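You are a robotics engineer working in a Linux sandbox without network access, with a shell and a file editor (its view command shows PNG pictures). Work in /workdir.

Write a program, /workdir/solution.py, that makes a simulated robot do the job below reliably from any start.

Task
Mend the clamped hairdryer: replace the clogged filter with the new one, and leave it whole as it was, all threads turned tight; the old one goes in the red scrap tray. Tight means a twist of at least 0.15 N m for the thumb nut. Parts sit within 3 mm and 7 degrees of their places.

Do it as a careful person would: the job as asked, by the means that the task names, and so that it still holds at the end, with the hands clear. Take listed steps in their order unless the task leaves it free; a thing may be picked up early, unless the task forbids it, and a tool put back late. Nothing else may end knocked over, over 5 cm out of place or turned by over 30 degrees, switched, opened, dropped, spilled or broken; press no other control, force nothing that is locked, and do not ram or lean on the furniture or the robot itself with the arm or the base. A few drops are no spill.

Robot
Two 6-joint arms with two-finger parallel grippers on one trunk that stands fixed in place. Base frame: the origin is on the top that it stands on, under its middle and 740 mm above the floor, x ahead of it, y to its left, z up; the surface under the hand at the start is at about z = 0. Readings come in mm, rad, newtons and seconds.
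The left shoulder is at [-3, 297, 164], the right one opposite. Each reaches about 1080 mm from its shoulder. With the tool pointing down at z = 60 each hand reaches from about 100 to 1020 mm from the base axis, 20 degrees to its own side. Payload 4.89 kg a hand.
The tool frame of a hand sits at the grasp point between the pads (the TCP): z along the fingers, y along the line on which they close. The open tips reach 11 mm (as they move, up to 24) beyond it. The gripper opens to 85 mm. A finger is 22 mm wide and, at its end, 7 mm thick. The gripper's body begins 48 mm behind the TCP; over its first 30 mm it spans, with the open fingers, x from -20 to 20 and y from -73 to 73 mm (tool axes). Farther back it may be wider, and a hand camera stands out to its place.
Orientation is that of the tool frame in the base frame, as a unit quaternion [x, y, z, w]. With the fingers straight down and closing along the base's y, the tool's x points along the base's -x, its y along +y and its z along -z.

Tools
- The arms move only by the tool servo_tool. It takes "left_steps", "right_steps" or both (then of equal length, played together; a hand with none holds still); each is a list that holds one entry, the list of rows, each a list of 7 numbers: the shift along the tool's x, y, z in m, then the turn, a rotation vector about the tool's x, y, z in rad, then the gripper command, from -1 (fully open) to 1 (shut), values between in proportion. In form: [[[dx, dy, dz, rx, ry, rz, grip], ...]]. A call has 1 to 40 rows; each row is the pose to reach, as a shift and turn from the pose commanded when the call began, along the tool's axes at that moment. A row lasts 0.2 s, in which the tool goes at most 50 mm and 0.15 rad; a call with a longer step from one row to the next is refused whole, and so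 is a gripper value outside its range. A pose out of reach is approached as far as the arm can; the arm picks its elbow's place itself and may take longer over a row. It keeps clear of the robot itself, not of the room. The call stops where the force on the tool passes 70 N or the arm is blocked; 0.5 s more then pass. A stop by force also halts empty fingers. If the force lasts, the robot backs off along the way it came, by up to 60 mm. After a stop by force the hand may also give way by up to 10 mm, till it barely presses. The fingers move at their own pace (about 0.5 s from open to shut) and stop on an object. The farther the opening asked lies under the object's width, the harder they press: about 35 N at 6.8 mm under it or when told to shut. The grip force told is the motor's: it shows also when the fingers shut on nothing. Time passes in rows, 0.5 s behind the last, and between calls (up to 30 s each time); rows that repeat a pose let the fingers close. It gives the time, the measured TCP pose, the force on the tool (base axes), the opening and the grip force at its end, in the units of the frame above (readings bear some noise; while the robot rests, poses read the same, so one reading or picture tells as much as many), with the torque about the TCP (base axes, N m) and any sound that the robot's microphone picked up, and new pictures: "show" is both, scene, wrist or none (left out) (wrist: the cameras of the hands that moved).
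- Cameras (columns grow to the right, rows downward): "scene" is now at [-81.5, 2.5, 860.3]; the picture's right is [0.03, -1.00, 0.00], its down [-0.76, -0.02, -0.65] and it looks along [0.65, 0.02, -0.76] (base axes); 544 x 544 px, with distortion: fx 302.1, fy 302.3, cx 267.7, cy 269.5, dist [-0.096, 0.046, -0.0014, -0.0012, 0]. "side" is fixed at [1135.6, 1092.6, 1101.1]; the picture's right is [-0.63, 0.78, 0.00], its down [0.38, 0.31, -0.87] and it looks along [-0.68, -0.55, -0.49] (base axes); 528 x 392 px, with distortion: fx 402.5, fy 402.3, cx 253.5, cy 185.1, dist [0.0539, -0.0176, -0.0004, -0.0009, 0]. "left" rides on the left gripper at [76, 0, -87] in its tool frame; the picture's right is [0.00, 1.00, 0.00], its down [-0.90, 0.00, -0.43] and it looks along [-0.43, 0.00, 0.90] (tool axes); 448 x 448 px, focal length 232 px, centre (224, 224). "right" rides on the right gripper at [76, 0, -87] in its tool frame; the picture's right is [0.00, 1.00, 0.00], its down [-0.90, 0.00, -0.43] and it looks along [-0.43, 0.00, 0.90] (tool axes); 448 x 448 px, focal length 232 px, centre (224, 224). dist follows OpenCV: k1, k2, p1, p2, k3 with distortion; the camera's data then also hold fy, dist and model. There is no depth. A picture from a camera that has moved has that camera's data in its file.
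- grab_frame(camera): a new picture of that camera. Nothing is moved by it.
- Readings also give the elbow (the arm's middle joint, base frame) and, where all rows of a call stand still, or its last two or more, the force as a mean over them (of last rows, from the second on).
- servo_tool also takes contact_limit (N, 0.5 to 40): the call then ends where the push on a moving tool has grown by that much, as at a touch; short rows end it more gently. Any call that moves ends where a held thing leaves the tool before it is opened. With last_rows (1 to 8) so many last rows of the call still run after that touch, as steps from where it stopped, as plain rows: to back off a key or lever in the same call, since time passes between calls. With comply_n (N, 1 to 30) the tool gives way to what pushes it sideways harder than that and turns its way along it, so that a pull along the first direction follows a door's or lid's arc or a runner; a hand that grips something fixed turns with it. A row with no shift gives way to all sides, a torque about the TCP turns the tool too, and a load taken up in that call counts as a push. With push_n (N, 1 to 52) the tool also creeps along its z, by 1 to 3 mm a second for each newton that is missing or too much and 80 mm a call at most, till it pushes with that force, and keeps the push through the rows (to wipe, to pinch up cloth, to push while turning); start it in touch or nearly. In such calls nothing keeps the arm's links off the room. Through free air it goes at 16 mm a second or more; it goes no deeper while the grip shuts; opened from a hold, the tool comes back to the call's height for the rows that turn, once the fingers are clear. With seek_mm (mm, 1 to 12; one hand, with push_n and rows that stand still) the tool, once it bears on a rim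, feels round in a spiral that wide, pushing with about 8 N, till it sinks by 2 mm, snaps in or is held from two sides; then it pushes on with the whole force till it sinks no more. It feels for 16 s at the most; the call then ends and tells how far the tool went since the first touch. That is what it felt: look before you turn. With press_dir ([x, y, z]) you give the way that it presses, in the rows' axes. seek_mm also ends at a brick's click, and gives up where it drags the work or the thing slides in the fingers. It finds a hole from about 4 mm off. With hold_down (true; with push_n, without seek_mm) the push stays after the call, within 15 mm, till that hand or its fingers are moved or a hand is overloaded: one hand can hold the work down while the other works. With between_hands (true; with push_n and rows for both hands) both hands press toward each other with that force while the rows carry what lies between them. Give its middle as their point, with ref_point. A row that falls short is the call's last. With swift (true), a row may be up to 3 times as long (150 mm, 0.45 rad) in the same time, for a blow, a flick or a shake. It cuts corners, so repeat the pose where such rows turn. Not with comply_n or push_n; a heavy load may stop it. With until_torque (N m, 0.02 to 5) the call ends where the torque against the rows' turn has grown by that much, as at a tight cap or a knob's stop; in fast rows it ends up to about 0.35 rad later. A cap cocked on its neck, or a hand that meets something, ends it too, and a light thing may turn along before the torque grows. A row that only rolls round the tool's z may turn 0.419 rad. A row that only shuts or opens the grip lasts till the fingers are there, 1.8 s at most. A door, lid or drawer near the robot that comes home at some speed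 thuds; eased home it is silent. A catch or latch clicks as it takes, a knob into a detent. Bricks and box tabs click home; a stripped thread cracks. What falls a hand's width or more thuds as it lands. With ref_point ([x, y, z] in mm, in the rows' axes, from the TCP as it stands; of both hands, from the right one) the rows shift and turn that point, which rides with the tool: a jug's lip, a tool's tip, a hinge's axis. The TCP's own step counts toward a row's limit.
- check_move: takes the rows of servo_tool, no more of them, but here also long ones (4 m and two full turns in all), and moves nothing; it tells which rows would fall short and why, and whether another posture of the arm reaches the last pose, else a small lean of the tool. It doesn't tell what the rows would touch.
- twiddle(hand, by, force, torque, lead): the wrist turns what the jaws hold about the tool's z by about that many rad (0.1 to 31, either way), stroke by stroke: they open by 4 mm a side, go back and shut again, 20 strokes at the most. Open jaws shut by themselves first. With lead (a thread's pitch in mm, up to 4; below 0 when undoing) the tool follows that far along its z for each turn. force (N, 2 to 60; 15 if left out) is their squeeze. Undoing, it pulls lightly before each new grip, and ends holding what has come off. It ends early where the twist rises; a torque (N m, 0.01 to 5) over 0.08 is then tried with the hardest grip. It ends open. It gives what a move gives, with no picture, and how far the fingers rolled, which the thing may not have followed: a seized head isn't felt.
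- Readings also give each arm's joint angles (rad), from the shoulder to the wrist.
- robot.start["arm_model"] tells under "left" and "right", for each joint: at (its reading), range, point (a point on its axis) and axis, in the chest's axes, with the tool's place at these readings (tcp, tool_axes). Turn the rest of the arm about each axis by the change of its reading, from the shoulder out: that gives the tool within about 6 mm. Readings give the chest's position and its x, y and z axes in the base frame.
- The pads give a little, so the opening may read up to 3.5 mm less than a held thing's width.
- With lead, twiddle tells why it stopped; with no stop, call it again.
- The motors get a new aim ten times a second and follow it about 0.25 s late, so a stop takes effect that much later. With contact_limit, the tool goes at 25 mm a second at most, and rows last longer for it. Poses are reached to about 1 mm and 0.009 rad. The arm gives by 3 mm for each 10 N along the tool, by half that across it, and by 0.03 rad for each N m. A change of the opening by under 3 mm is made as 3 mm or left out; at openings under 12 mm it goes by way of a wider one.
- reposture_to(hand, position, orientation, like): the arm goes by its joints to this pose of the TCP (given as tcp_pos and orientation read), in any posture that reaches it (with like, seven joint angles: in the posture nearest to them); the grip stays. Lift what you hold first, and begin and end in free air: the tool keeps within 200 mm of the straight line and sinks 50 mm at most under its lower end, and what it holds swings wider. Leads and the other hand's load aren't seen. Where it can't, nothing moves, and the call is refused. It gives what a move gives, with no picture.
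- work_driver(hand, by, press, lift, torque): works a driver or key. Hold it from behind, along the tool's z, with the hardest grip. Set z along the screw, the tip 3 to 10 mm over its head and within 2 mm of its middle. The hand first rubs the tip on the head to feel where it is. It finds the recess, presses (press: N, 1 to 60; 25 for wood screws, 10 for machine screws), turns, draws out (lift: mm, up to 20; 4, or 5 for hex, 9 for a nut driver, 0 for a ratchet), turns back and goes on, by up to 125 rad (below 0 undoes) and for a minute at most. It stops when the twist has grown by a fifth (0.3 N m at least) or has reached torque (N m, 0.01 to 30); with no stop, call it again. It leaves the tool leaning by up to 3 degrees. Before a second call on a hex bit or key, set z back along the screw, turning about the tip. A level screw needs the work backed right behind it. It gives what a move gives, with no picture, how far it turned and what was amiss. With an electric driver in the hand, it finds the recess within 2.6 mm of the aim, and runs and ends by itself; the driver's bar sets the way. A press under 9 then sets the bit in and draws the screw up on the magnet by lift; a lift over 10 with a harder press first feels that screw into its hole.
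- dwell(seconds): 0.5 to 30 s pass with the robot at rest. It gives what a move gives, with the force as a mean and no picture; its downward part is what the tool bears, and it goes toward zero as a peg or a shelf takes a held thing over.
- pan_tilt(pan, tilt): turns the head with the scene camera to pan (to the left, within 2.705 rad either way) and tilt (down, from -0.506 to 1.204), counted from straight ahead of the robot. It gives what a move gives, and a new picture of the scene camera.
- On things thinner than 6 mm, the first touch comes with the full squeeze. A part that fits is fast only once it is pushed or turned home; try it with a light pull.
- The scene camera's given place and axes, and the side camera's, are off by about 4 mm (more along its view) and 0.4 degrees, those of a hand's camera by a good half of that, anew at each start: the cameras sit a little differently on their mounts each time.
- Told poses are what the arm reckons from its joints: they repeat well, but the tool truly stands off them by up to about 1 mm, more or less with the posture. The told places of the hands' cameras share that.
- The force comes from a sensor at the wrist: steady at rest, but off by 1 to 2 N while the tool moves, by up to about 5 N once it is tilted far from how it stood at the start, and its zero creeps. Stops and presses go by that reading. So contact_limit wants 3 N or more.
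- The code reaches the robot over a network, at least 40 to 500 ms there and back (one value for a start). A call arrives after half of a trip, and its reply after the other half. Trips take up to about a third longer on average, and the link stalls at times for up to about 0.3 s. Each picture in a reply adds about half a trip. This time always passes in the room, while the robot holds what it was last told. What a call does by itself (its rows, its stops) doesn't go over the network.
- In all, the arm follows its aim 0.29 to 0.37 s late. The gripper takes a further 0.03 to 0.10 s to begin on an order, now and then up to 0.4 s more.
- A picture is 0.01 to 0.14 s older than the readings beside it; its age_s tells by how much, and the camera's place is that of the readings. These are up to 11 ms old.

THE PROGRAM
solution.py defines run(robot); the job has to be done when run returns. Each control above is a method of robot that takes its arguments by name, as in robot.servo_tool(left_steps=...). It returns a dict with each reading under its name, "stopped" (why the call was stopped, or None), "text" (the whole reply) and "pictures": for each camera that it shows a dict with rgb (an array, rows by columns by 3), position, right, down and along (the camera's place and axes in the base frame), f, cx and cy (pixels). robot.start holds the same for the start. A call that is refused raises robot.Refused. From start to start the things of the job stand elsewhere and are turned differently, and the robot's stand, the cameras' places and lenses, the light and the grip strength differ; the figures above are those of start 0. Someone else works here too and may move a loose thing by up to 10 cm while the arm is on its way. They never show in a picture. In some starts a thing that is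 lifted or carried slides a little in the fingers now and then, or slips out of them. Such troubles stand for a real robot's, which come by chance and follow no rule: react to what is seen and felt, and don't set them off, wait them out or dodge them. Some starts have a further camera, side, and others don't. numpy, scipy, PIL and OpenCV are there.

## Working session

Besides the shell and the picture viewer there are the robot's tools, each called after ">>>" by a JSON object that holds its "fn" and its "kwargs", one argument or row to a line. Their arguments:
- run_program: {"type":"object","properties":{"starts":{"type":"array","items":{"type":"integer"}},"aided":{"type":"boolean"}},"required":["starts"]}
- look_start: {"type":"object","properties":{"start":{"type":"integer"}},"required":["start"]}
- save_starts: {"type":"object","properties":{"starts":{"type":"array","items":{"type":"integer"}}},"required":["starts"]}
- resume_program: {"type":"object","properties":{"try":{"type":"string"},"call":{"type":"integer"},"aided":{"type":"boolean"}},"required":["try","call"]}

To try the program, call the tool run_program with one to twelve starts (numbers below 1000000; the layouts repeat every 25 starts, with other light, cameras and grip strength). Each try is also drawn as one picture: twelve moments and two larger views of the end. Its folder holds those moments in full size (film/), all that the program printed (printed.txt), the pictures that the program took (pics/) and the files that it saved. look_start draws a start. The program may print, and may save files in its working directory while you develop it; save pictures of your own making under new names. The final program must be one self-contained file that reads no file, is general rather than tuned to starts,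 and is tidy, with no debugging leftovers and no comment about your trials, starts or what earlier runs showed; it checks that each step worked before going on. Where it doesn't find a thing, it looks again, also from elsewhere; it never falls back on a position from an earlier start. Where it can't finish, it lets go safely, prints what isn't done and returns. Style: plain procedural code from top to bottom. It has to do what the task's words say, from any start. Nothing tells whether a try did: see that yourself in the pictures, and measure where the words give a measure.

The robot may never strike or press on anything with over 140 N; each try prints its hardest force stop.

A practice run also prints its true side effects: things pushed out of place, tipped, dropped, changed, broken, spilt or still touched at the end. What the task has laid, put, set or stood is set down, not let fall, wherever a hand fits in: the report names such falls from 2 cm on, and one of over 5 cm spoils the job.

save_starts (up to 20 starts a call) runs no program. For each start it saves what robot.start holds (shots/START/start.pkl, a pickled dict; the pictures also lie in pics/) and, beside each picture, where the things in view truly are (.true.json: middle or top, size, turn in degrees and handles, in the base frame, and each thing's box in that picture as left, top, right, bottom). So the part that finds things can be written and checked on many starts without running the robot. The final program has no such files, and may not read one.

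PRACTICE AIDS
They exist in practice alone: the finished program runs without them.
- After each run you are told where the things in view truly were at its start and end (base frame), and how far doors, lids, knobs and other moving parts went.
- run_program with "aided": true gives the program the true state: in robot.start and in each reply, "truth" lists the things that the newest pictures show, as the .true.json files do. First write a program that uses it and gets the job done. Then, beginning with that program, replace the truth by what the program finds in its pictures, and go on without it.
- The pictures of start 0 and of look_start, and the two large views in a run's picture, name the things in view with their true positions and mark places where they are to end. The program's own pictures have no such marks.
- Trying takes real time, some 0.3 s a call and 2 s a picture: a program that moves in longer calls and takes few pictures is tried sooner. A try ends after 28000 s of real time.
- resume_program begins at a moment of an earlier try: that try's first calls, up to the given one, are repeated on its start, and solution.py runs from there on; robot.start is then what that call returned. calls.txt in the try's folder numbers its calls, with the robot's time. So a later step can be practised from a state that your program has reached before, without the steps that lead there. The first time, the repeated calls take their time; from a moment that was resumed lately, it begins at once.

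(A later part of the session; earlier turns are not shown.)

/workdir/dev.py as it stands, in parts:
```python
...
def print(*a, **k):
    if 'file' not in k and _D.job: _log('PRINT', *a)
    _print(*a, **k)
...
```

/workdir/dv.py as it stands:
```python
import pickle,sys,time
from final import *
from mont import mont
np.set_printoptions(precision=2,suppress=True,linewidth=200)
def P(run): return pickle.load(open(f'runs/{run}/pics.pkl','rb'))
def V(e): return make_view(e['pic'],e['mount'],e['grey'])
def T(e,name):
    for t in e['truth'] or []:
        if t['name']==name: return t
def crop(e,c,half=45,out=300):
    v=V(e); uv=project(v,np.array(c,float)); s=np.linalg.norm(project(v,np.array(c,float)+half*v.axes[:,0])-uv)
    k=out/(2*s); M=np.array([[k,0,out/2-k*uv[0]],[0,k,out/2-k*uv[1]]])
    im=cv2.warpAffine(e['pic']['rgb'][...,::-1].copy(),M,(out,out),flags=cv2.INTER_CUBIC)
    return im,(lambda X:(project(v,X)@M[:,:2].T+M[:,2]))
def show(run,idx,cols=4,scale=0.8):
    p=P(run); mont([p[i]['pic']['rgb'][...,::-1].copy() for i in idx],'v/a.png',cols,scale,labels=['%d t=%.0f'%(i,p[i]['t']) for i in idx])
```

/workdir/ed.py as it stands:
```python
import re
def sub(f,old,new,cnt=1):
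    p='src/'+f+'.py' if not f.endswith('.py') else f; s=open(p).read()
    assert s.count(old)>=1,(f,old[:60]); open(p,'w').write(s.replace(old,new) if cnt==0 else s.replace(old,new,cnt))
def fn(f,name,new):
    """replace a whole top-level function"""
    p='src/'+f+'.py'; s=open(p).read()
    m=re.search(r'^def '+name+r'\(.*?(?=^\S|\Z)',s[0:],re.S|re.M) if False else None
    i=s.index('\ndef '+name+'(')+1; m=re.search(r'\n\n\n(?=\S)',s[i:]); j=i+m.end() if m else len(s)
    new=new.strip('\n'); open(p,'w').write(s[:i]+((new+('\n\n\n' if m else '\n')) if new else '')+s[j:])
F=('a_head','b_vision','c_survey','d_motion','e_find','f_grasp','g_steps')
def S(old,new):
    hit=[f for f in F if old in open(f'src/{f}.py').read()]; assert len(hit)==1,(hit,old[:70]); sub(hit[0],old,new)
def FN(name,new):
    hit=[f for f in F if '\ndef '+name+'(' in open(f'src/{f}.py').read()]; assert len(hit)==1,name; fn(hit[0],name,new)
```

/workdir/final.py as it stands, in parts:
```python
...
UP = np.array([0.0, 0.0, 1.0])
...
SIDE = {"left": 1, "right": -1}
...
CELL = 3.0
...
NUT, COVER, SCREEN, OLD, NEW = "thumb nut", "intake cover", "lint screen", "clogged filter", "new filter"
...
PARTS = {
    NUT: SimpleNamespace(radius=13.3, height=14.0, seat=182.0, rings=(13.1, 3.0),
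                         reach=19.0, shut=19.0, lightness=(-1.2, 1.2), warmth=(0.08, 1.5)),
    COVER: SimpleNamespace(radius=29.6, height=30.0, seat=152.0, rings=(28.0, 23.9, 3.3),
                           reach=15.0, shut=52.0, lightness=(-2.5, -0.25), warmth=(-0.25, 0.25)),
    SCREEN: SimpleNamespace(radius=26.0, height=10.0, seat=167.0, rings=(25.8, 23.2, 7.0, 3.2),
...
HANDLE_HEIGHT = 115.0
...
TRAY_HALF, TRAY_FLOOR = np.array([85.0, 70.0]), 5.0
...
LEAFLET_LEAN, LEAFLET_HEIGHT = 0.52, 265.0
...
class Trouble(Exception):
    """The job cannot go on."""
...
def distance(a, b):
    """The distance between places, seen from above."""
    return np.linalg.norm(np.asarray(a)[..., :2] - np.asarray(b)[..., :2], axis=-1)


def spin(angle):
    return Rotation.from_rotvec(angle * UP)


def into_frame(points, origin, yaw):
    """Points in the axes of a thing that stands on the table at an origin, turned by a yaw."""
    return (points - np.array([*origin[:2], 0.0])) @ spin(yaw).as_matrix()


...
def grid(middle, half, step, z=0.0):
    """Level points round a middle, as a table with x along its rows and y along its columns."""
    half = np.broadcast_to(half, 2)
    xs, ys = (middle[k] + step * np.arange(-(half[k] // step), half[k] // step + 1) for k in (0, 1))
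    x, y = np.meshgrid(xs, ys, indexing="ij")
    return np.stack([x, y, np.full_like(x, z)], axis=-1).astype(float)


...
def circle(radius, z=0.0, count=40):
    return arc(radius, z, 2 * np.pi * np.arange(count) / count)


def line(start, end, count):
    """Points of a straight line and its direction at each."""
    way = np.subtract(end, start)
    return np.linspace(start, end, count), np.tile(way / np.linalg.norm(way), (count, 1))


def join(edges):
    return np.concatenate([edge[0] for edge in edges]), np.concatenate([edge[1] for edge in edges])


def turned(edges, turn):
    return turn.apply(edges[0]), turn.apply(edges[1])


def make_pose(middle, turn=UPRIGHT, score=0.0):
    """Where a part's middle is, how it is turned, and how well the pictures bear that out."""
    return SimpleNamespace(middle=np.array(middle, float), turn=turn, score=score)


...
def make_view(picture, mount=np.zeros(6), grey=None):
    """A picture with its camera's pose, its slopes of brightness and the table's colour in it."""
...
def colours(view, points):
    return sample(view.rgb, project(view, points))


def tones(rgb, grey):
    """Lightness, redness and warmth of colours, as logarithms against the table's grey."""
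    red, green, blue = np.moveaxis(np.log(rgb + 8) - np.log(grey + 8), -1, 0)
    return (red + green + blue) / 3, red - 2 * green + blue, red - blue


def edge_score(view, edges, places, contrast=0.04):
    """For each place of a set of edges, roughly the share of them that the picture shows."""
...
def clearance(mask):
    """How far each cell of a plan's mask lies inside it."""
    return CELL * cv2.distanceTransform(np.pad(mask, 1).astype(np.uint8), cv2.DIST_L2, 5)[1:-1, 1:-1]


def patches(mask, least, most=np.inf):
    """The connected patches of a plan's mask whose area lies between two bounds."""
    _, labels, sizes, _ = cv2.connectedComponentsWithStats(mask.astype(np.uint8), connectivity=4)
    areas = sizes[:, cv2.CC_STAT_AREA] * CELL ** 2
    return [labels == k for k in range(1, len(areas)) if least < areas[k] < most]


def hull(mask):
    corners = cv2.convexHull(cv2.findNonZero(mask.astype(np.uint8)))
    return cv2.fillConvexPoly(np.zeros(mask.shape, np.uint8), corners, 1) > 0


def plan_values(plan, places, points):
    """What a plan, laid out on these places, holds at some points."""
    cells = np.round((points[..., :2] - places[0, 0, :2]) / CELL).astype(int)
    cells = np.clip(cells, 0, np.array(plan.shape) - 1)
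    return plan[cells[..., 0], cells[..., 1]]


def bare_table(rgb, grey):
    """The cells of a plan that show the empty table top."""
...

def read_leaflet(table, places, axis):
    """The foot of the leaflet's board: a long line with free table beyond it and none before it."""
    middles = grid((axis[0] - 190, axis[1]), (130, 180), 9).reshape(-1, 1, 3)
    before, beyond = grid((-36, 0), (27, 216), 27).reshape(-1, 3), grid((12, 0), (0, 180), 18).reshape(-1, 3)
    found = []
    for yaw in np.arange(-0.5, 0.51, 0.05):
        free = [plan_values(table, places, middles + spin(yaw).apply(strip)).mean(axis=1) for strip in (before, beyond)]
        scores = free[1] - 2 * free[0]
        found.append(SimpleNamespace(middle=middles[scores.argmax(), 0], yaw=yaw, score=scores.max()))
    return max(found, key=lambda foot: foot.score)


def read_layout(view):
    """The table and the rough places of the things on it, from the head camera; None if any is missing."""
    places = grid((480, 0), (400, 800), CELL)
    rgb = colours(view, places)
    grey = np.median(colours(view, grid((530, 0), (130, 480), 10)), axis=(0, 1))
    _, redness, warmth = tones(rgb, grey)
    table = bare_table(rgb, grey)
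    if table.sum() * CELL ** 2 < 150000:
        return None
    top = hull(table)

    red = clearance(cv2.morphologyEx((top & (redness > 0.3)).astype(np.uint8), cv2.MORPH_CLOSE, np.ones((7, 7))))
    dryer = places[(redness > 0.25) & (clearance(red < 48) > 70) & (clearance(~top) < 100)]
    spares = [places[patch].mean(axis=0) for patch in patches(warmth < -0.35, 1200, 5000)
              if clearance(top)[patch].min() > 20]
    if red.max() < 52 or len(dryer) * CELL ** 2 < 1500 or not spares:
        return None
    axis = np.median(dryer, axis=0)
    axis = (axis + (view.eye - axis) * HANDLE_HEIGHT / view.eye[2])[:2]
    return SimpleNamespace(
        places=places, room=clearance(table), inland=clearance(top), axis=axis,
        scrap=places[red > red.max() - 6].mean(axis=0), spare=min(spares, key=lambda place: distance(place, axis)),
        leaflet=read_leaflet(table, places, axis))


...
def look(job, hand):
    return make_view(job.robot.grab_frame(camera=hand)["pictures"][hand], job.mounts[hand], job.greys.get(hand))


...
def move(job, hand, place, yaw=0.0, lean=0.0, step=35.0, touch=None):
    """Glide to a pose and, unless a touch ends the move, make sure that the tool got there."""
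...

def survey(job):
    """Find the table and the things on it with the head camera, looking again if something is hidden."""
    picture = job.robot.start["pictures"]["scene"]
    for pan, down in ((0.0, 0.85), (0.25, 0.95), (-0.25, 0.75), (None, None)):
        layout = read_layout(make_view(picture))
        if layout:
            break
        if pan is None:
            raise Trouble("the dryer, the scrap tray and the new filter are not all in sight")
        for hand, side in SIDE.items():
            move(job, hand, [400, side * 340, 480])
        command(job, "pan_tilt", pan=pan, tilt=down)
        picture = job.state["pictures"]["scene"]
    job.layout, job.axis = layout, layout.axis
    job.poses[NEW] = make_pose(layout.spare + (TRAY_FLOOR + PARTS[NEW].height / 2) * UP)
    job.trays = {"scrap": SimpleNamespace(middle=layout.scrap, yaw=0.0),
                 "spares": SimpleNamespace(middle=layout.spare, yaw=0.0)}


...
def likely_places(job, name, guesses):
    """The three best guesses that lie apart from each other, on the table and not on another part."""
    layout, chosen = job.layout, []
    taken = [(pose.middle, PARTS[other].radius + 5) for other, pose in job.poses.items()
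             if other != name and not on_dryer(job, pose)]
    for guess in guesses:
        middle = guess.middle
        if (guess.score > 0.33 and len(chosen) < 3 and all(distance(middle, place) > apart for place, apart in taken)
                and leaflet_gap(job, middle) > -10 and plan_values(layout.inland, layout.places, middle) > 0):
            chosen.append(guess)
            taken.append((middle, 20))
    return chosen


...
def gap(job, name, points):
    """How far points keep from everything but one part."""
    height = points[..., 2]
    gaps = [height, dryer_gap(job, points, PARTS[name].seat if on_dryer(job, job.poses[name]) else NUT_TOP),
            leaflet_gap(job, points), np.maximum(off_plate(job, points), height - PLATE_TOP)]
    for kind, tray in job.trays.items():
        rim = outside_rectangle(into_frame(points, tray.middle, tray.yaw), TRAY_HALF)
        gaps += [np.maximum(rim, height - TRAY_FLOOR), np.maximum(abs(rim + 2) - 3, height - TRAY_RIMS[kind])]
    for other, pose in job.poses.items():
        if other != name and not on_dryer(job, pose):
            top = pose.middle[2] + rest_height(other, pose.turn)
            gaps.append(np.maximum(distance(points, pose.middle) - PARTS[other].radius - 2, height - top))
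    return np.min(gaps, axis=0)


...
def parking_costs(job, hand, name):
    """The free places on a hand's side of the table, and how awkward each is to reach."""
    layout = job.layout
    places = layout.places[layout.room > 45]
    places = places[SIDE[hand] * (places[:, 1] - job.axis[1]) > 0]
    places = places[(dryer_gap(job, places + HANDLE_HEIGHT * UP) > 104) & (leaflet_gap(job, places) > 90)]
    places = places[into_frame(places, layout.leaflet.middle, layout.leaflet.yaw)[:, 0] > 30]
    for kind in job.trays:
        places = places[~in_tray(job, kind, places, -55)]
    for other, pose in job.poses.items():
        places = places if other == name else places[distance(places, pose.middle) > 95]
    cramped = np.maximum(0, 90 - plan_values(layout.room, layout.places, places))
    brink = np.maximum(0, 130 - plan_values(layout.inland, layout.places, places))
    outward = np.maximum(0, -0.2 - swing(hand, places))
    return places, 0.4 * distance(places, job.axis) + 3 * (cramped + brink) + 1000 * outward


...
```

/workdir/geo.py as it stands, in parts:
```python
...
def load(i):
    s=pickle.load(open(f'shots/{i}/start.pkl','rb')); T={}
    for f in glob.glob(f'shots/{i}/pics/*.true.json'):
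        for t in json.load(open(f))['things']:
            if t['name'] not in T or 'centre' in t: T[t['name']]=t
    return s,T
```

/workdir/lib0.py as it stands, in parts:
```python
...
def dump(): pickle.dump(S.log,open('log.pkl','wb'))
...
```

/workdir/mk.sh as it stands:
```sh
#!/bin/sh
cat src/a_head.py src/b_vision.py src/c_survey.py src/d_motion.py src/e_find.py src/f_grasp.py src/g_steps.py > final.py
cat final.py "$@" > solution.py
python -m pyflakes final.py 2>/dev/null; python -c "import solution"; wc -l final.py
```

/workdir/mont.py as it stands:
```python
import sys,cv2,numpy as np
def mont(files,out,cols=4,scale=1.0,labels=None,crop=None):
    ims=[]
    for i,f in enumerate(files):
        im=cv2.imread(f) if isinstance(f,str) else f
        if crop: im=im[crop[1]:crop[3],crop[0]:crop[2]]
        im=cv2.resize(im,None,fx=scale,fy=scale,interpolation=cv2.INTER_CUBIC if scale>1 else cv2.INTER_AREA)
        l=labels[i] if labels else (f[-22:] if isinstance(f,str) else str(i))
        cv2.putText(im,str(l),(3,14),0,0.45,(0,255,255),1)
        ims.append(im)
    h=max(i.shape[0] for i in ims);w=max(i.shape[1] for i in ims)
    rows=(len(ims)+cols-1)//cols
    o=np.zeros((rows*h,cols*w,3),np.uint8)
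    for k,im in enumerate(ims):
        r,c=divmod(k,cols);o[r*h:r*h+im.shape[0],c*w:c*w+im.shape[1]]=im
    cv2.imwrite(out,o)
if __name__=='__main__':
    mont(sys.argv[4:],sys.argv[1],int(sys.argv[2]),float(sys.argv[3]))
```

```bash
cd /workdir && cat > e13.py <<'E'
from ed import *
FN('read_leaflet','''
def read_leaflet(table, places):
    """The foot of the leaflet's board: a long line with free table beyond it and none before it."""
    middles = grid((370, 0), (130, 250), 6).reshape(-1, 1, 3)
    before, beyond = grid((-33, 0), (27, 216), 27).reshape(-1, 3), grid((6, 0), (0, 180), 18).reshape(-1, 3)
    found = []
    for yaw in np.arange(-0.5, 0.51, 0.025):
        free = [plan_values(table, places, middles + spin(yaw).apply(strip)).mean(axis=1) for strip in (before, beyond)]
        scores = free[1] - 2 * free[0]
        found.append(SimpleNamespace(middle=middles[scores.argmax(), 0], yaw=yaw, score=scores.max()))
    return max(found, key=lambda foot: foot.score)


def leaflet_gap(foot, points):
    """How far points keep from the leaflet, whose board leans back from its foot toward the robot."""
    ahead, across, height = np.moveaxis(into_frame(points, foot.middle, foot.yaw), -1, 0)
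    off_board = ahead * np.cos(LEAFLET_LEAN) + height * np.sin(LEAFLET_LEAN)
    return np.max([off_board, height - LEAFLET_HEIGHT, abs(across) - 320], axis=0)
''')
fn('f_grasp','leaflet_gap','')
sub('e_find','leaflet_gap(job, middle) > -10 and plan_values(layout.inland, layout.places, middle) > 0):',
 'leaflet_gap(layout.leaflet, middle) > -10\n                and plan_values(layout.inland, layout.places, middle) > 0):')
sub('f_grasp','leaflet_gap(job, points), np','leaflet_gap(job.layout.leaflet, points), np')
sub('f_grasp','(leaflet_gap(job, places) > 90)]','(leaflet_gap(layout.leaflet, places) > 90)]')
FN('read_layout','''
def read_layout(views):
    """The table and the rough places of the things on it, from views high above; None if any is missing."""
    places = grid((480, 0), (400, 800), CELL)
    greys = [np.median(colours(view, grid(view.eye + (150, 0, 0), (130, 300), 10)), axis=(0, 1)) for view in views]
    plans = [(colours(view, places), grey) for view, grey in zip(views, greys)]
    table = np.any([bare_table(*plan) for plan in plans], axis=0)
    if table.sum() * CELL ** 2 < 150000:
        return None
    top, leaflet = hull(table), read_leaflet(table, places)
    shades = np.array([tones(*plan) for plan in plans]) * (leaflet_gap(leaflet, places) > 0)
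    nearest = np.argmin([distance(places, view.eye) for view in views], axis=0)
    _, redness, warmth = np.choose(nearest, shades)

    red = clearance(cv2.morphologyEx((top & (redness > 0.3)).astype(np.uint8), cv2.MORPH_CLOSE, np.ones((7, 7))))
    scrap = places[red > red.max() - 6].mean(axis=0)
    over_scrap = plan_values(nearest, places, scrap)  # in this view the dryer leans away from the red tray
    dryer = places[(shades[over_scrap, 1] > 0.25) & (clearance(red < 48) > 70) & (clearance(~top) < 100)]
    spares = [places[patch].mean(axis=0) for patch in patches(warmth < -0.35, 1200, 5000)
              if clearance(top)[patch].min() > 20]
    if leaflet.score < 0.5 or red.max() < 52 or len(dryer) * CELL ** 2 < 1500 or not spares:
        return None
    axis, eye = np.median(dryer, axis=0), views[over_scrap].eye
    axis = (axis + (eye - axis) * HANDLE_HEIGHT / eye[2])[:2]
    return SimpleNamespace(places=places, room=clearance(table), inland=clearance(top), leaflet=leaflet, axis=axis,
                           scrap=scrap, spare=min(spares, key=lambda place: distance(place, axis)))
''')
FN('survey','''
def survey(job):
    """Find the table and the things on it with both hands' cameras, from elsewhere if something is hidden."""
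    for ahead, aside, height in ((440, 230, 560), (480, 320, 540), (420, 160, 590)):
        for hand, side in SIDE.items():
            move(job, hand, [ahead, side * aside, height])
        layout = read_layout([look(job, hand) for hand in SIDE])
        if layout:
            break
    else:
        raise Trouble("the dryer, its leaflet, the scrap tray and the new filter are not all in sight")
    job.layout, job.axis = layout, layout.axis
    job.poses[NEW] = make_pose(layout.spare + (TRAY_FLOOR + PARTS[NEW].height / 2) * UP)
    job.trays = {"scrap": SimpleNamespace(middle=layout.scrap, yaw=0.0),
                 "spares": SimpleNamespace(middle=layout.spare, yaw=0.0)}
''')
E
cp final.py old_final.py; python e13.py && ./mk.sh && cat > t26.py <<'E'
from dv import *
import glob,json,old_final as O
ims=[];labs=[];E=[]
def truth(n):
    tr={}
    for m in (n%25,1000+n%25,1025+n%25):
        for f in glob.glob(f'shots/{m}/pics/*.true.json'):
            for t in json.load(open(f))['things']:
                if 'centre' in t: tr[t['name']]=t
    return tr
for d in sorted(sum([glob.glob(f'runs/{r}_*') for r in sys.argv[1].split(',')],[])):
  n=int(d[14:]); ps=pickle.load(open(d+'/survey.pkl','rb'))
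  for k in range(0,len(ps),2):
    vs=[make_view(p) for p in ps[k:k+2]]; t0=time.time(); L=read_layout(vs); t0=time.time()-t0; tr=truth(n)
    if L is None: print(n,k,'NONE'); continue
    H=O.read_layout(make_view(pickle.load(open(f'shots/{n%25}/start.pkl','rb'))['pictures']['scene']))
    t=tr['dryer leaflet']; q=into_frame(np.array(t['centre']),L.leaflet.middle,L.leaflet.yaw); qh=into_frame(np.array(t['centre']),H.leaflet.middle,H.leaflet.yaw)
    E.append([n,k,distance(L.axis,tr[NUT]['centre']),distance(L.scrap,tr['red scrap tray']['centre']),distance(L.spare,tr[NEW]['centre']),*q[:2],np.degrees(L.leaflet.yaw)-(t['yaw']-90),L.leaflet.score,*qh[:2],(L.inland>0).sum()/(H.inland>0).sum(),t0])
    if k==0:
        rgb=np.where(L.places[...,1:2]>0,colours(vs[0],L.places),colours(vs[1],L.places)).astype(np.uint8)[...,::-1].copy()
        for m,col in ((H.inland>0,(255,0,0)),(L.inland>0,(0,0,255)),(L.room>0,(0,255,0)),(leaflet_gap(L.leaflet,L.places)<0,(255,0,255))):
            cv2.drawContours(rgb,cv2.findContours(m.astype(np.uint8),cv2.RETR_LIST,cv2.CHAIN_APPROX_NONE)[0],-1,col,1)
        for p in (L.axis,L.scrap,L.spare):
            c=((p[:2]-L.places[0,0,:2])/CELL).astype(int); cv2.circle(rgb,(int(c[1]),int(c[0])),3,(0,255,255),-1)
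        ims.append(rgb[::-1,::-1].copy()); labs.append(str(n))
E=np.array(E); print('n k axis scrap spare qx qy yaw score headqx qy area time')
print(E.round(1) if len(E)<15 else np.array([E.min(0),np.median(E,0),E.max(0)]))
mont(ims[:12],'v/a.png',3,0.9,labels=labs)
E
python t26.py 028
```

```text
1521 final.py
1003 0 NONETraceback (most recent call last):
  File "/workdir/t26.py", line 17, in <module>
    t=tr['dryer leaflet']; q=into_frame(np.array(t['centre']),L.leaflet.middle,L.leaflet.yaw); qh=into_frame(np.array(t['centre']),H.leaflet.middle,H.leaflet.yaw)
      ~~^^^^^^^^^^^^^^^^^
KeyError: 'dryer leaflet'
```

View /workdir/v/a.png

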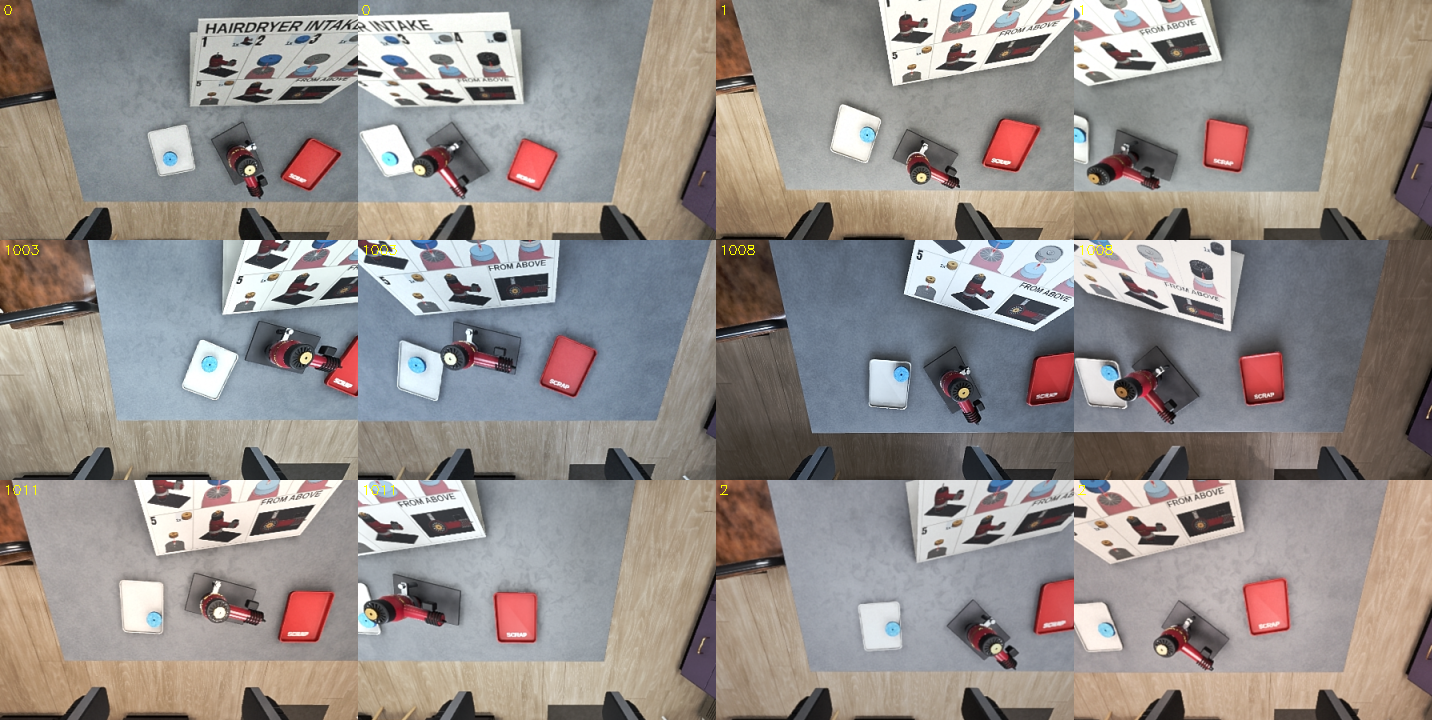

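```bash
cd /workdir && cat > t26.py <<'E'
from dv import *
import glob,json,old_final as O, final as Fi
ims=[];labs=[];E=[]
def truth(n):
    tr={}
    for m in (n%25,1000+n%25,1025+n%25,1050+n%25):
        for f in glob.glob(f'shots/{m}/pics/*.true.json'):
            for t in json.load(open(f))['things']:
                if 'centre' in t: tr[t['name']]=t
    return tr
seen={}
_rl=Fi.read_leaflet
def rl(table,places): seen.update(table=table,places=places); seen['foot']=r=_rl(table,places); return r
Fi.read_leaflet=rl
only=[int(a) for a in sys.argv[2:]]
for d in sorted(sum([glob.glob(f'runs/{r}_*') for r in sys.argv[1].split(',')],[])):
  n=int(d[14:]); ps=pickle.load(open(d+'/survey.pkl','rb'))
  if only and n not in only: continue
  for k in range(0,len(ps),2):
    vs=[make_view(p) for p in ps[k:k+2]]; t0=time.time(); L=Fi.read_layout(vs); t0=time.time()-t0; tr=truth(n)
    H=O.read_layout(make_view(pickle.load(open(f'shots/{n%25}/start.pkl','rb'))['pictures']['scene']))
    if L is None: print(n,k,'NONE',seen['foot'])
    else:
        t=tr.get('dryer leaflet',dict(centre=[np.nan]*3,yaw=np.nan)); q=into_frame(np.array(t['centre']),L.leaflet.middle,L.leaflet.yaw); qh=into_frame(np.array(t['centre']),H.leaflet.middle,H.leaflet.yaw)
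        E.append([n,k,distance(L.axis,tr[NUT]['centre']),distance(L.scrap,tr['red scrap tray']['centre']),distance(L.spare,tr[NEW]['centre']),*q[:2],np.degrees(L.leaflet.yaw)-(t['yaw']-90),L.leaflet.score,*qh[:2],(L.inland>0).sum()/(H.inland>0).sum(),t0])
    if k==0 or only:
        P_=seen['places']
        rgb=np.where(P_[...,1:2]>0,colours(vs[0],P_),colours(vs[1],P_)).astype(np.uint8)[...,::-1].copy()
        for m,col in ((H.inland>0,(255,0,0)),(hull(seen['table']),(0,0,255)),(seen['table'],(0,255,0)),(leaflet_gap(seen['foot'],P_)<0,(255,0,255))):
            cv2.drawContours(rgb,cv2.findContours(m.astype(np.uint8),cv2.RETR_LIST,cv2.CHAIN_APPROX_NONE)[0],-1,col,1)
        for p in (L.axis,L.scrap,L.spare) if L else ():
            c=((p[:2]-P_[0,0,:2])/CELL).astype(int); cv2.circle(rgb,(int(c[1]),int(c[0])),3,(0,255,255),-1)
        ims.append(rgb[::-1,::-1].copy()); labs.append(str(n))
E=np.array(E); print('n k axis scrap spare qx qy yaw score headqx qy area time')
print(E.round(1) if len(E)<15 else np.array([np.nanmin(E,0),np.nanmedian(E,0),np.nanmax(E,0)]))
mont(ims[:12],'v/a.png',3,0.9,labels=labs)
E
python t26.py 028
```

```text
1003 0 NONE namespace(middle=array([490.,  84.,   0.]), yaw=np.float64(-0.12499999999999967), score=np.float64(0.5742296918767507))
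3 0 NONE namespace(middle=array([496., 108.,   0.]), yaw=np.float64(-0.22499999999999976), score=np.float64(0.5826330532212884))
n k axis scrap spare qx qy yaw score headqx qy area time
[[   0.     0.    34.8    7.3    5.4 -117.3   26.9    3.3    0.7 -104.9   -2.1    0.9    0.3]
 [   1.     0.    39.6    4.4    3.8 -110.7   -5.8    1.     0.8  -99.5   -8.8    1.     0.2]
 [1008.     0.    38.3    1.2    6.  -108.6    3.9    1.1    0.9 -105.2    6.4    1.     0.2]
 [1011.     0.    42.3    3.7    3.5    nan    nan    nan    0.9    nan    nan    1.     0.2]
 [   2.     0.    39.6    2.5    1.   -96.5   -2.9    0.5    0.9  -95.2  -21.6    1.     0.3]
 [   5.     0.    36.1    4.9    2.6 -103.8  -13.7    0.5    0.8 -101.6  -26.1    1.     0.2]
 [   6.     0.    41.4    6.3    2.5 -105.7    6.9    1.8    0.8 -114.6    1.9    1.     0.2]
 [   7.     0.    38.9    2.8    0.5    nan    nan    nan    0.8    nan    nan    1.3    0.2]
 [   8.     0.    42.1    3.9    3.2 -108.6    3.9    1.1    0.8 -105.2    6.4    1.     0.3]
 [   9.     0.    30.7    5.     3.4 -110.     0.9    1.5    0.7 -103.7   -1.9    1.     0.3]]
```

View /workdir/v/a.png

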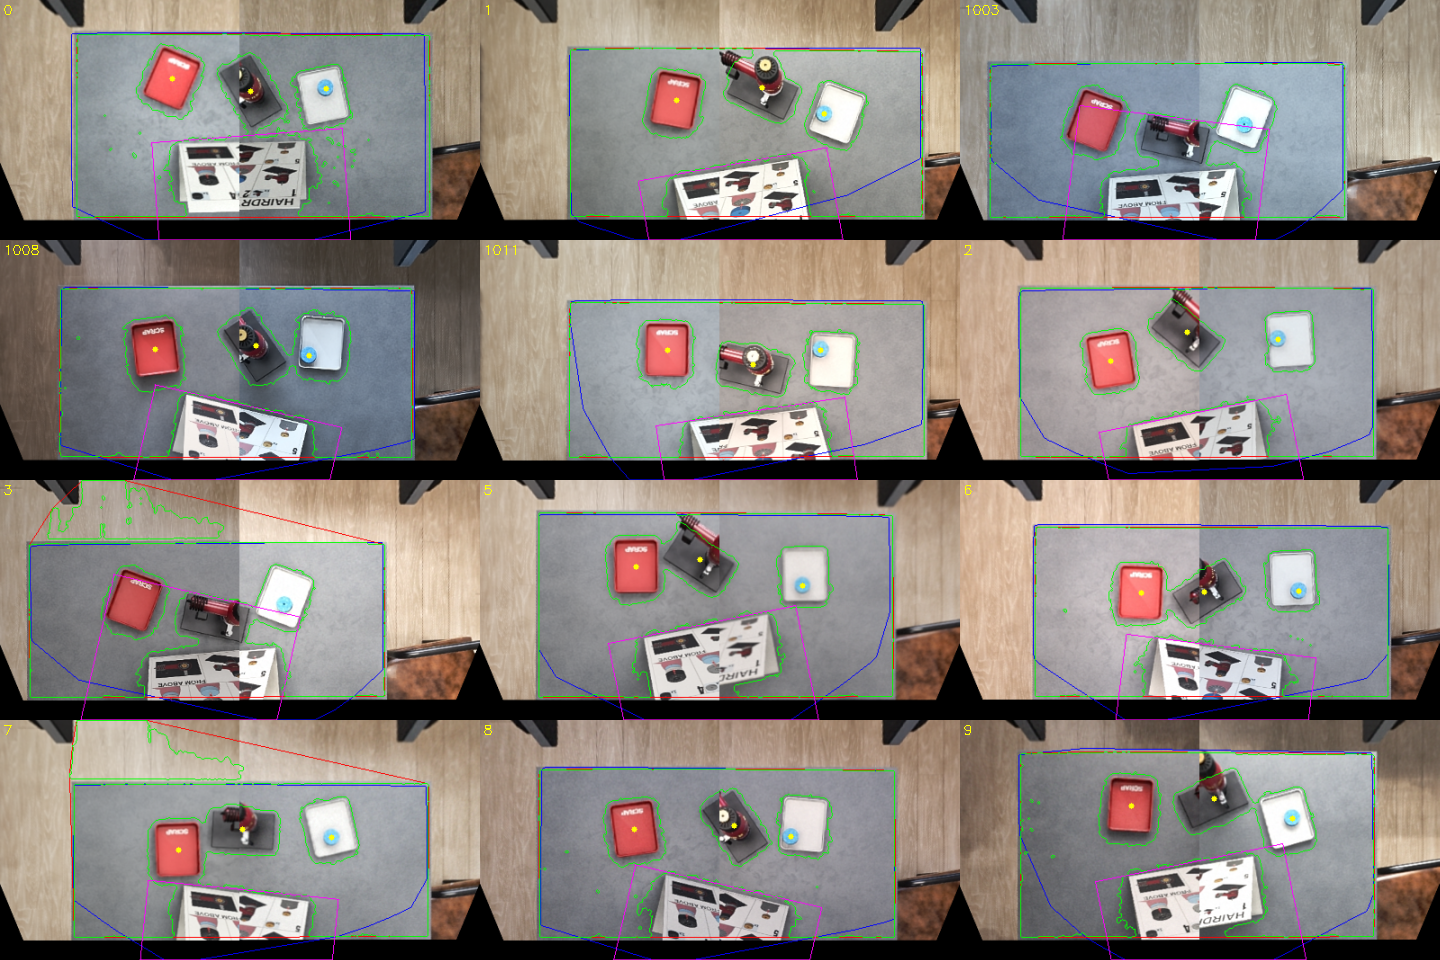

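```bash
cd /workdir && cat > t27.py <<'E'
from dv import *
import glob,old_final as O
for d in sorted(glob.glob('runs/028_*')):
    n=int(d[14:]); ps=pickle.load(open(d+'/survey.pkl','rb'))
    H=O.read_layout(make_view(pickle.load(open(f'shots/{n%25}/start.pkl','rb'))['pictures']['scene']))
    s=str(n)
    for p in ps:
        v=make_view(p); grey=np.median(colours(v, grid(v.eye + (150, 0, 0), (130, 300), 10)), axis=(0, 1)); c=colours(v,H.places)
        l,r,w=tones(cv2.GaussianBlur(c,(0,0),1.2),grey); side=(H.places[...,1]*v.eye[1]>0)&(H.places[...,0]>250)
        m=(H.room>40)&side&(c.min(-1)>0); f=(clearance(H.inland==0)>20)&side&(c.min(-1)>40)&(H.places[...,0]>500)
        s+=' | w %s l %s floor %s'%(np.percentile(w[m],[1,99]),np.percentile(l[m],[1,99]),np.percentile(w[f],[5,50]))
    print(s)
E
python t27.py
```

```text
0 | w [-0.06 -0.03] l [-0.2   0.14] floor [0.24 0.28] | w [-0.03  0.01] l [-0.13  0.07] floor [0.26 0.35]
1 | w [-0.06 -0.03] l [-0.22  0.11] floor [0.11 0.22] | w [-0.03  0.02] l [-0.07  0.16] floor [0.16 0.31]
1003 | w [-0.08 -0.03] l [-0.18  0.06] floor [0.22 0.27] | w [-0.03 -0.  ] l [-0.1   0.04] floor [0.28 0.32]
1008 | w [-0.1  -0.04] l [-0.19  0.2 ] floor [0.14 0.3 ] | w [-0.02  0.03] l [-0.14  0.08] floor [0.25 0.41]
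1011 | w [-0.07 -0.05] l [-0.1  0.1] floor [0.15 0.2 ] | w [-0.01  0.  ] l [-0.04  0.04] floor [0.25 0.32]
2 | w [-0.05 -0.03] l [-0.07  0.1 ] floor [0.17 0.21] | w [-0.01  0.01] l [-0.07  0.06] floor [0.22 0.26]
3 | w [-0.05 -0.03] l [-0.18  0.08] floor [0.1  0.16] | w [-0.02  0.01] l [-0.12  0.05] floor [0.17 0.26]
5 | w [-0.05 -0.02] l [-0.1   0.11] floor [0.1  0.19] | w [-0.02  0.01] l [-0.15  0.09] floor [0.17 0.26]
6 | w [-0.06 -0.04] l [-0.08  0.09] floor [0.16 0.22] | w [-0.02  0.02] l [-0.08  0.07] floor [0.27 0.33]
7 | w [-0.05 -0.02] l [-0.15  0.11] floor [0.1  0.17] | w [-0.02  0.02] l [-0.15  0.05] floor [0.16 0.26]
8 | w [-0.06 -0.02] l [-0.17  0.1 ] floor [0.18 0.25] | w [-0.03  0.03] l [-0.13  0.06] floor [0.26 0.34]
9 | w [-0.07 -0.03] l [-0.11  0.16] floor [0.17 0.29] | w [-0.01  0.03] l [-0.16  0.22] floor [0.25 0.32]
```

```bash
cd /workdir && cat > e14.py <<'E'
from ed import *
FN('bare_table','''
def bare_table(rgb, grey, near):
    """The cells of a plan that show the empty table top: wide, even, grey patches that reach into a near region."""
    lightness, _, warmth = tones(cv2.GaussianBlur(rgb, (0, 0), 1.2), grey)
    slope = sum(cv2.Sobel(tone, -1, k, 1 - k, scale=1 / 8) ** 2 for tone in (lightness, warmth) for k in (0, 1))
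    smooth = (slope < 0.025 ** 2) & (abs(lightness) < 0.6) & (abs(warmth + 0.04) < 0.12)
    wide = [patch for patch in patches(clearance(smooth) > 12, 40000) if patch[near].any()]
    wide = np.any([np.zeros_like(smooth)] + wide, axis=0)
    return smooth & (cv2.dilate(wide.astype(np.uint8), cv2.getStructuringElement(cv2.MORPH_ELLIPSE, (11, 11))) > 0)
''')
FN('read_leaflet','''
def read_leaflet(table, lightness, places):
    """The foot of the leaflet's board: a long line that is darker beyond, with no free table before it."""
    middles = grid((370, 0), (130, 250), 6).reshape(-1, 1, 3)
    board, foot = grid((-36, 0), (27, 216), 27).reshape(-1, 3), grid((0, 0), (0, 198), 18).reshape(-1, 3)
    found = []
    for yaw in np.arange(-0.5, 0.51, 0.025):
        before, beyond = (plan_values(lightness, places, middles + spin(yaw).apply(foot + (ahead, 0, 0)))
                          for ahead in (-5, 5))
        free = plan_values(table, places, middles + spin(yaw).apply(board))
        scores = np.tanh((before - beyond) / 0.2).mean(axis=1) - 2 * free.mean(axis=1)
        found.append(SimpleNamespace(middle=middles[scores.argmax(), 0], yaw=yaw, score=scores.max()))
    return max(found, key=lambda foot: foot.score)
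''')
FN('read_layout','''
def read_layout(views):
    """The table and the rough places of the things on it, from views high above; None if any is missing."""
    places = grid((480, 0), (400, 800), CELL)
    table, shades = False, []
    for view in views:
        rgb, near = colours(view, places), distance(places, view.eye + (80, 0, 0)) < 190
        grey = np.median(rgb[near], axis=0)
        table |= bare_table(rgb, grey, near)
        shades.append(tones(rgb, grey))
    if table.sum() * CELL ** 2 < 150000:
        return None
    nearest = np.argmin([distance(places, view.eye) for view in views], axis=0)
    lightness, redness, warmth = np.choose(nearest, shades)
    top, leaflet = hull(table), read_leaflet(table, lightness, places)
    unprinted = leaflet_gap(leaflet, places) > 0

    red = clearance(cv2.morphologyEx((top & (redness > 0.3)).astype(np.uint8), cv2.MORPH_CLOSE, np.ones((7, 7))))
    scrap = places[red > red.max() - 6].mean(axis=0)
    over_scrap = plan_values(nearest, places, scrap)  # in this view the dryer leans away from the red tray
    dryer = places[(shades[over_scrap][1] > 0.25) & unprinted & (clearance(red < 48) > 70) & (clearance(~top) < 100)]
    spares = [places[patch].mean(axis=0) for patch in patches((warmth < -0.35) & unprinted, 1200, 5000)
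              if clearance(top)[patch].min() > 20]
    if leaflet.score < 0.4 or red.max() < 52 or len(dryer) * CELL ** 2 < 1500 or not spares:
        return None
    axis, eye = np.median(dryer, axis=0), views[over_scrap].eye
    axis = (axis + (eye - axis) * HANDLE_HEIGHT / eye[2])[:2]
    return SimpleNamespace(places=places, room=clearance(table), inland=clearance(top), leaflet=leaflet, axis=axis,
                           scrap=scrap, spare=min(spares, key=lambda place: distance(place, axis)))
''')
E
python e14.py && ./mk.sh && sed -i 's/def rl(table,places): seen.update(table=table,places=places); seen\[.foot.\]=r=_rl(table,places)/def rl(table,l,places): seen.update(table=table,places=places); seen["foot"]=r=_rl(table,l,places)/' t26.py && python t26.py 028
```

```text
1527 final.py
n k axis scrap spare qx qy yaw score headqx qy area time
[[   0.     0.    34.8    6.9    5.4  -94.8    8.4    0.4    0.9 -104.9   -2.1    0.9    0.4]
 [   1.     0.    39.6    4.4    3.8  -91.9   -3.     1.     1.   -99.5   -8.8    1.     0.3]
 [1003.     0.    45.     1.1    3.4  -95.1  -10.9   -0.7    1.  -105.6   10.4    1.     0.3]
 [1008.     0.    38.3    1.2    6.   -95.6    0.7    1.1    1.  -105.2    6.4    1.     0.3]
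 [1011.     0.    41.1    3.4    3.4    nan    nan    nan    1.     nan    nan    1.     0.3]
 [   2.     0.    39.6    2.3    0.9  -95.3    3.     0.5    0.9  -95.2  -21.6    1.     0.3]
 [   3.     0.    45.5    3.2    1.3  -94.1    3.4    0.7    0.9 -105.6   10.4    1.     0.3]
 [   5.     0.    36.1    4.9    2.6  -95.5   -3.1    0.5    1.  -101.6  -26.1    1.     0.3]
 [   6.     0.    41.4    6.3    2.5  -97.2  -12.7    0.4    0.9 -114.6    1.9    1.     0.3]
 [   7.     0.    36.5    1.8    0.6    nan    nan    nan    1.     nan    nan    1.     0.3]
 [   8.     0.    42.1    3.9    3.2  -94.1   -7.5   -0.3    1.  -105.2    6.4    1.     0.3]
 [   9.     0.    30.7    5.     3.4  -96.1    7.9    0.     1.  -103.7   -1.9    1.     0.3]]
```

View /workdir/v/a.png

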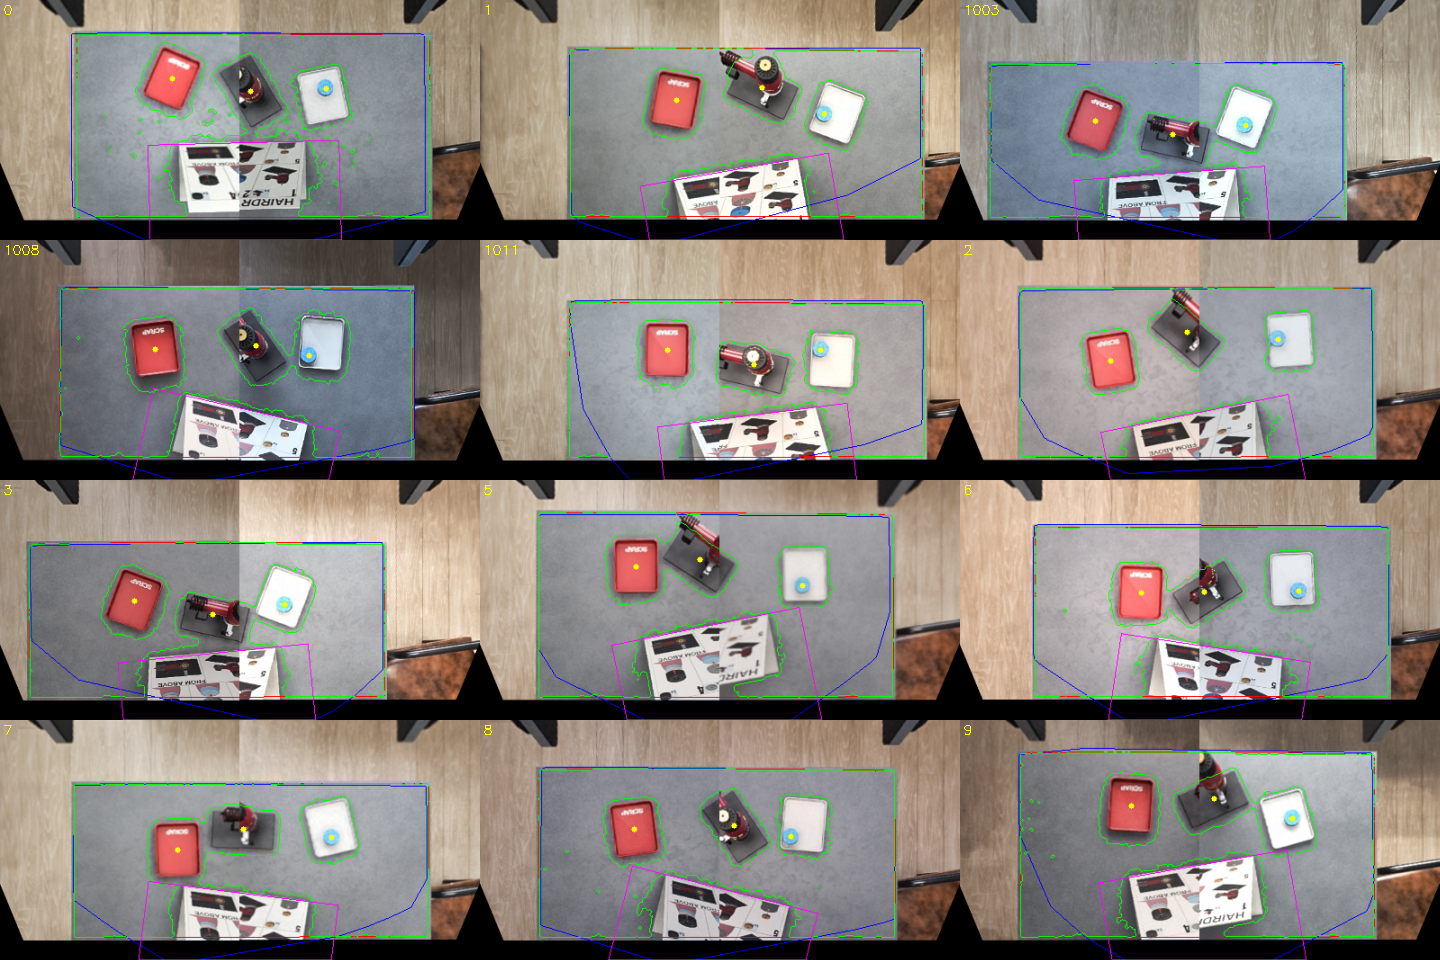

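```bash
cd /workdir && cat > t28.py <<'E'
from dv import *
for n in (0,5,9):
    vs=[make_view(p) for p in pickle.load(open(f'runs/028_start{n}/survey.pkl','rb'))]; L=read_layout(vs); f=L.leaflet
    res=[]
    for lean in np.arange(0.3,0.7,0.01):
      for w in np.arange(195,235,2.):
        for dy in np.arange(-14,15,2.):
          e=turned(join([line((0,dy+s*w,0),(-200*np.tan(lean),dy+s*w,200),14) for s in (-1,1)]),spin(f.yaw))
          res.append((np.mean([edge_score(v,e,f.middle)[0] for v in vs]),lean,w,dy))
    print(n,np.round(max(res),2))
E
python t28.py; python - <<'E'
from ed import *
S("slope < 0.025 ** 2","slope < 0.04 ** 2")
S("np.sin(LEAFLET_LEAN)\n","np.sin(LEAFLET_LEAN) - 8\n")
E
./mk.sh; python t26.py 028; cat > surv.py <<'E'


import pickle as _pk
def run(robot):
    job = SimpleNamespace(robot=robot, state=robot.start, hand=None, held=None, greys={},
        mounts={hand: np.zeros(6) for hand in SIDE}, openings={hand: 85.0 for hand in SIDE})
    out = []
    for ahead, aside, height in ((440, 230, 560), (480, 320, 540), (420, 160, 590)):
        for hand, side in SIDE.items():
            move(job, hand, [ahead, side * aside, height])
        for hand in SIDE:
            out.append(look(job, hand).picture)
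    _pk.dump(out, open('survey.pkl', 'wb'))
E
./mk.sh surv.py
```

```text
0 [  0.64   0.5  211.     6.  ]
5 [  0.61   0.51 211.     0.  ]
9 [  0.63   0.52 211.     6.  ]
1527 final.py
n k axis scrap spare qx qy yaw score headqx qy area time
[[   0.     0.    34.8    6.9    5.4  -94.8    8.4    0.4    0.9 -104.9   -2.1    0.9    0.4]
 [   1.     0.    39.6    4.4    3.8  -91.9   -3.     1.     1.   -99.5   -8.8    1.     0.4]
 [1003.     0.    45.     1.1    3.4  -94.2    1.1   -0.7    1.  -105.6   10.4    1.     0.4]
 [1008.     0.    38.3    1.2    6.   -97.     4.1   -0.3    1.  -105.2    6.4    1.     0.4]
 [1011.     0.    41.1    3.4    3.4    nan    nan    nan    1.     nan    nan    1.     0.3]
 [   2.     0.    39.6    2.3    0.9  -95.3    3.     0.5    0.9  -95.2  -21.6    1.     0.3]
 [   3.     0.    45.5    3.2    1.3  -94.1    3.4    0.7    0.9 -105.6   10.4    1.     0.3]
 [   5.     0.    36.1    4.9    2.6  -95.5   -3.1    0.5    1.  -101.6  -26.1    1.     0.3]
 [   6.     0.    41.4    6.3    2.5  -97.2  -12.7    0.4    0.9 -114.6    1.9    1.     0.3]
 [   7.     0.    36.5    1.8    0.6    nan    nan    nan    1.     nan    nan    1.     0.3]
 [   8.     0.    42.1    3.9    3.2  -94.1   -7.5   -0.3    1.  -105.2    6.4    1.     0.3]
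 [   9.     0.    30.7    5.     3.4  -97.2   -0.5   -1.4    1.  -103.7   -1.9    1.     0.3]]
1527 final.py
```

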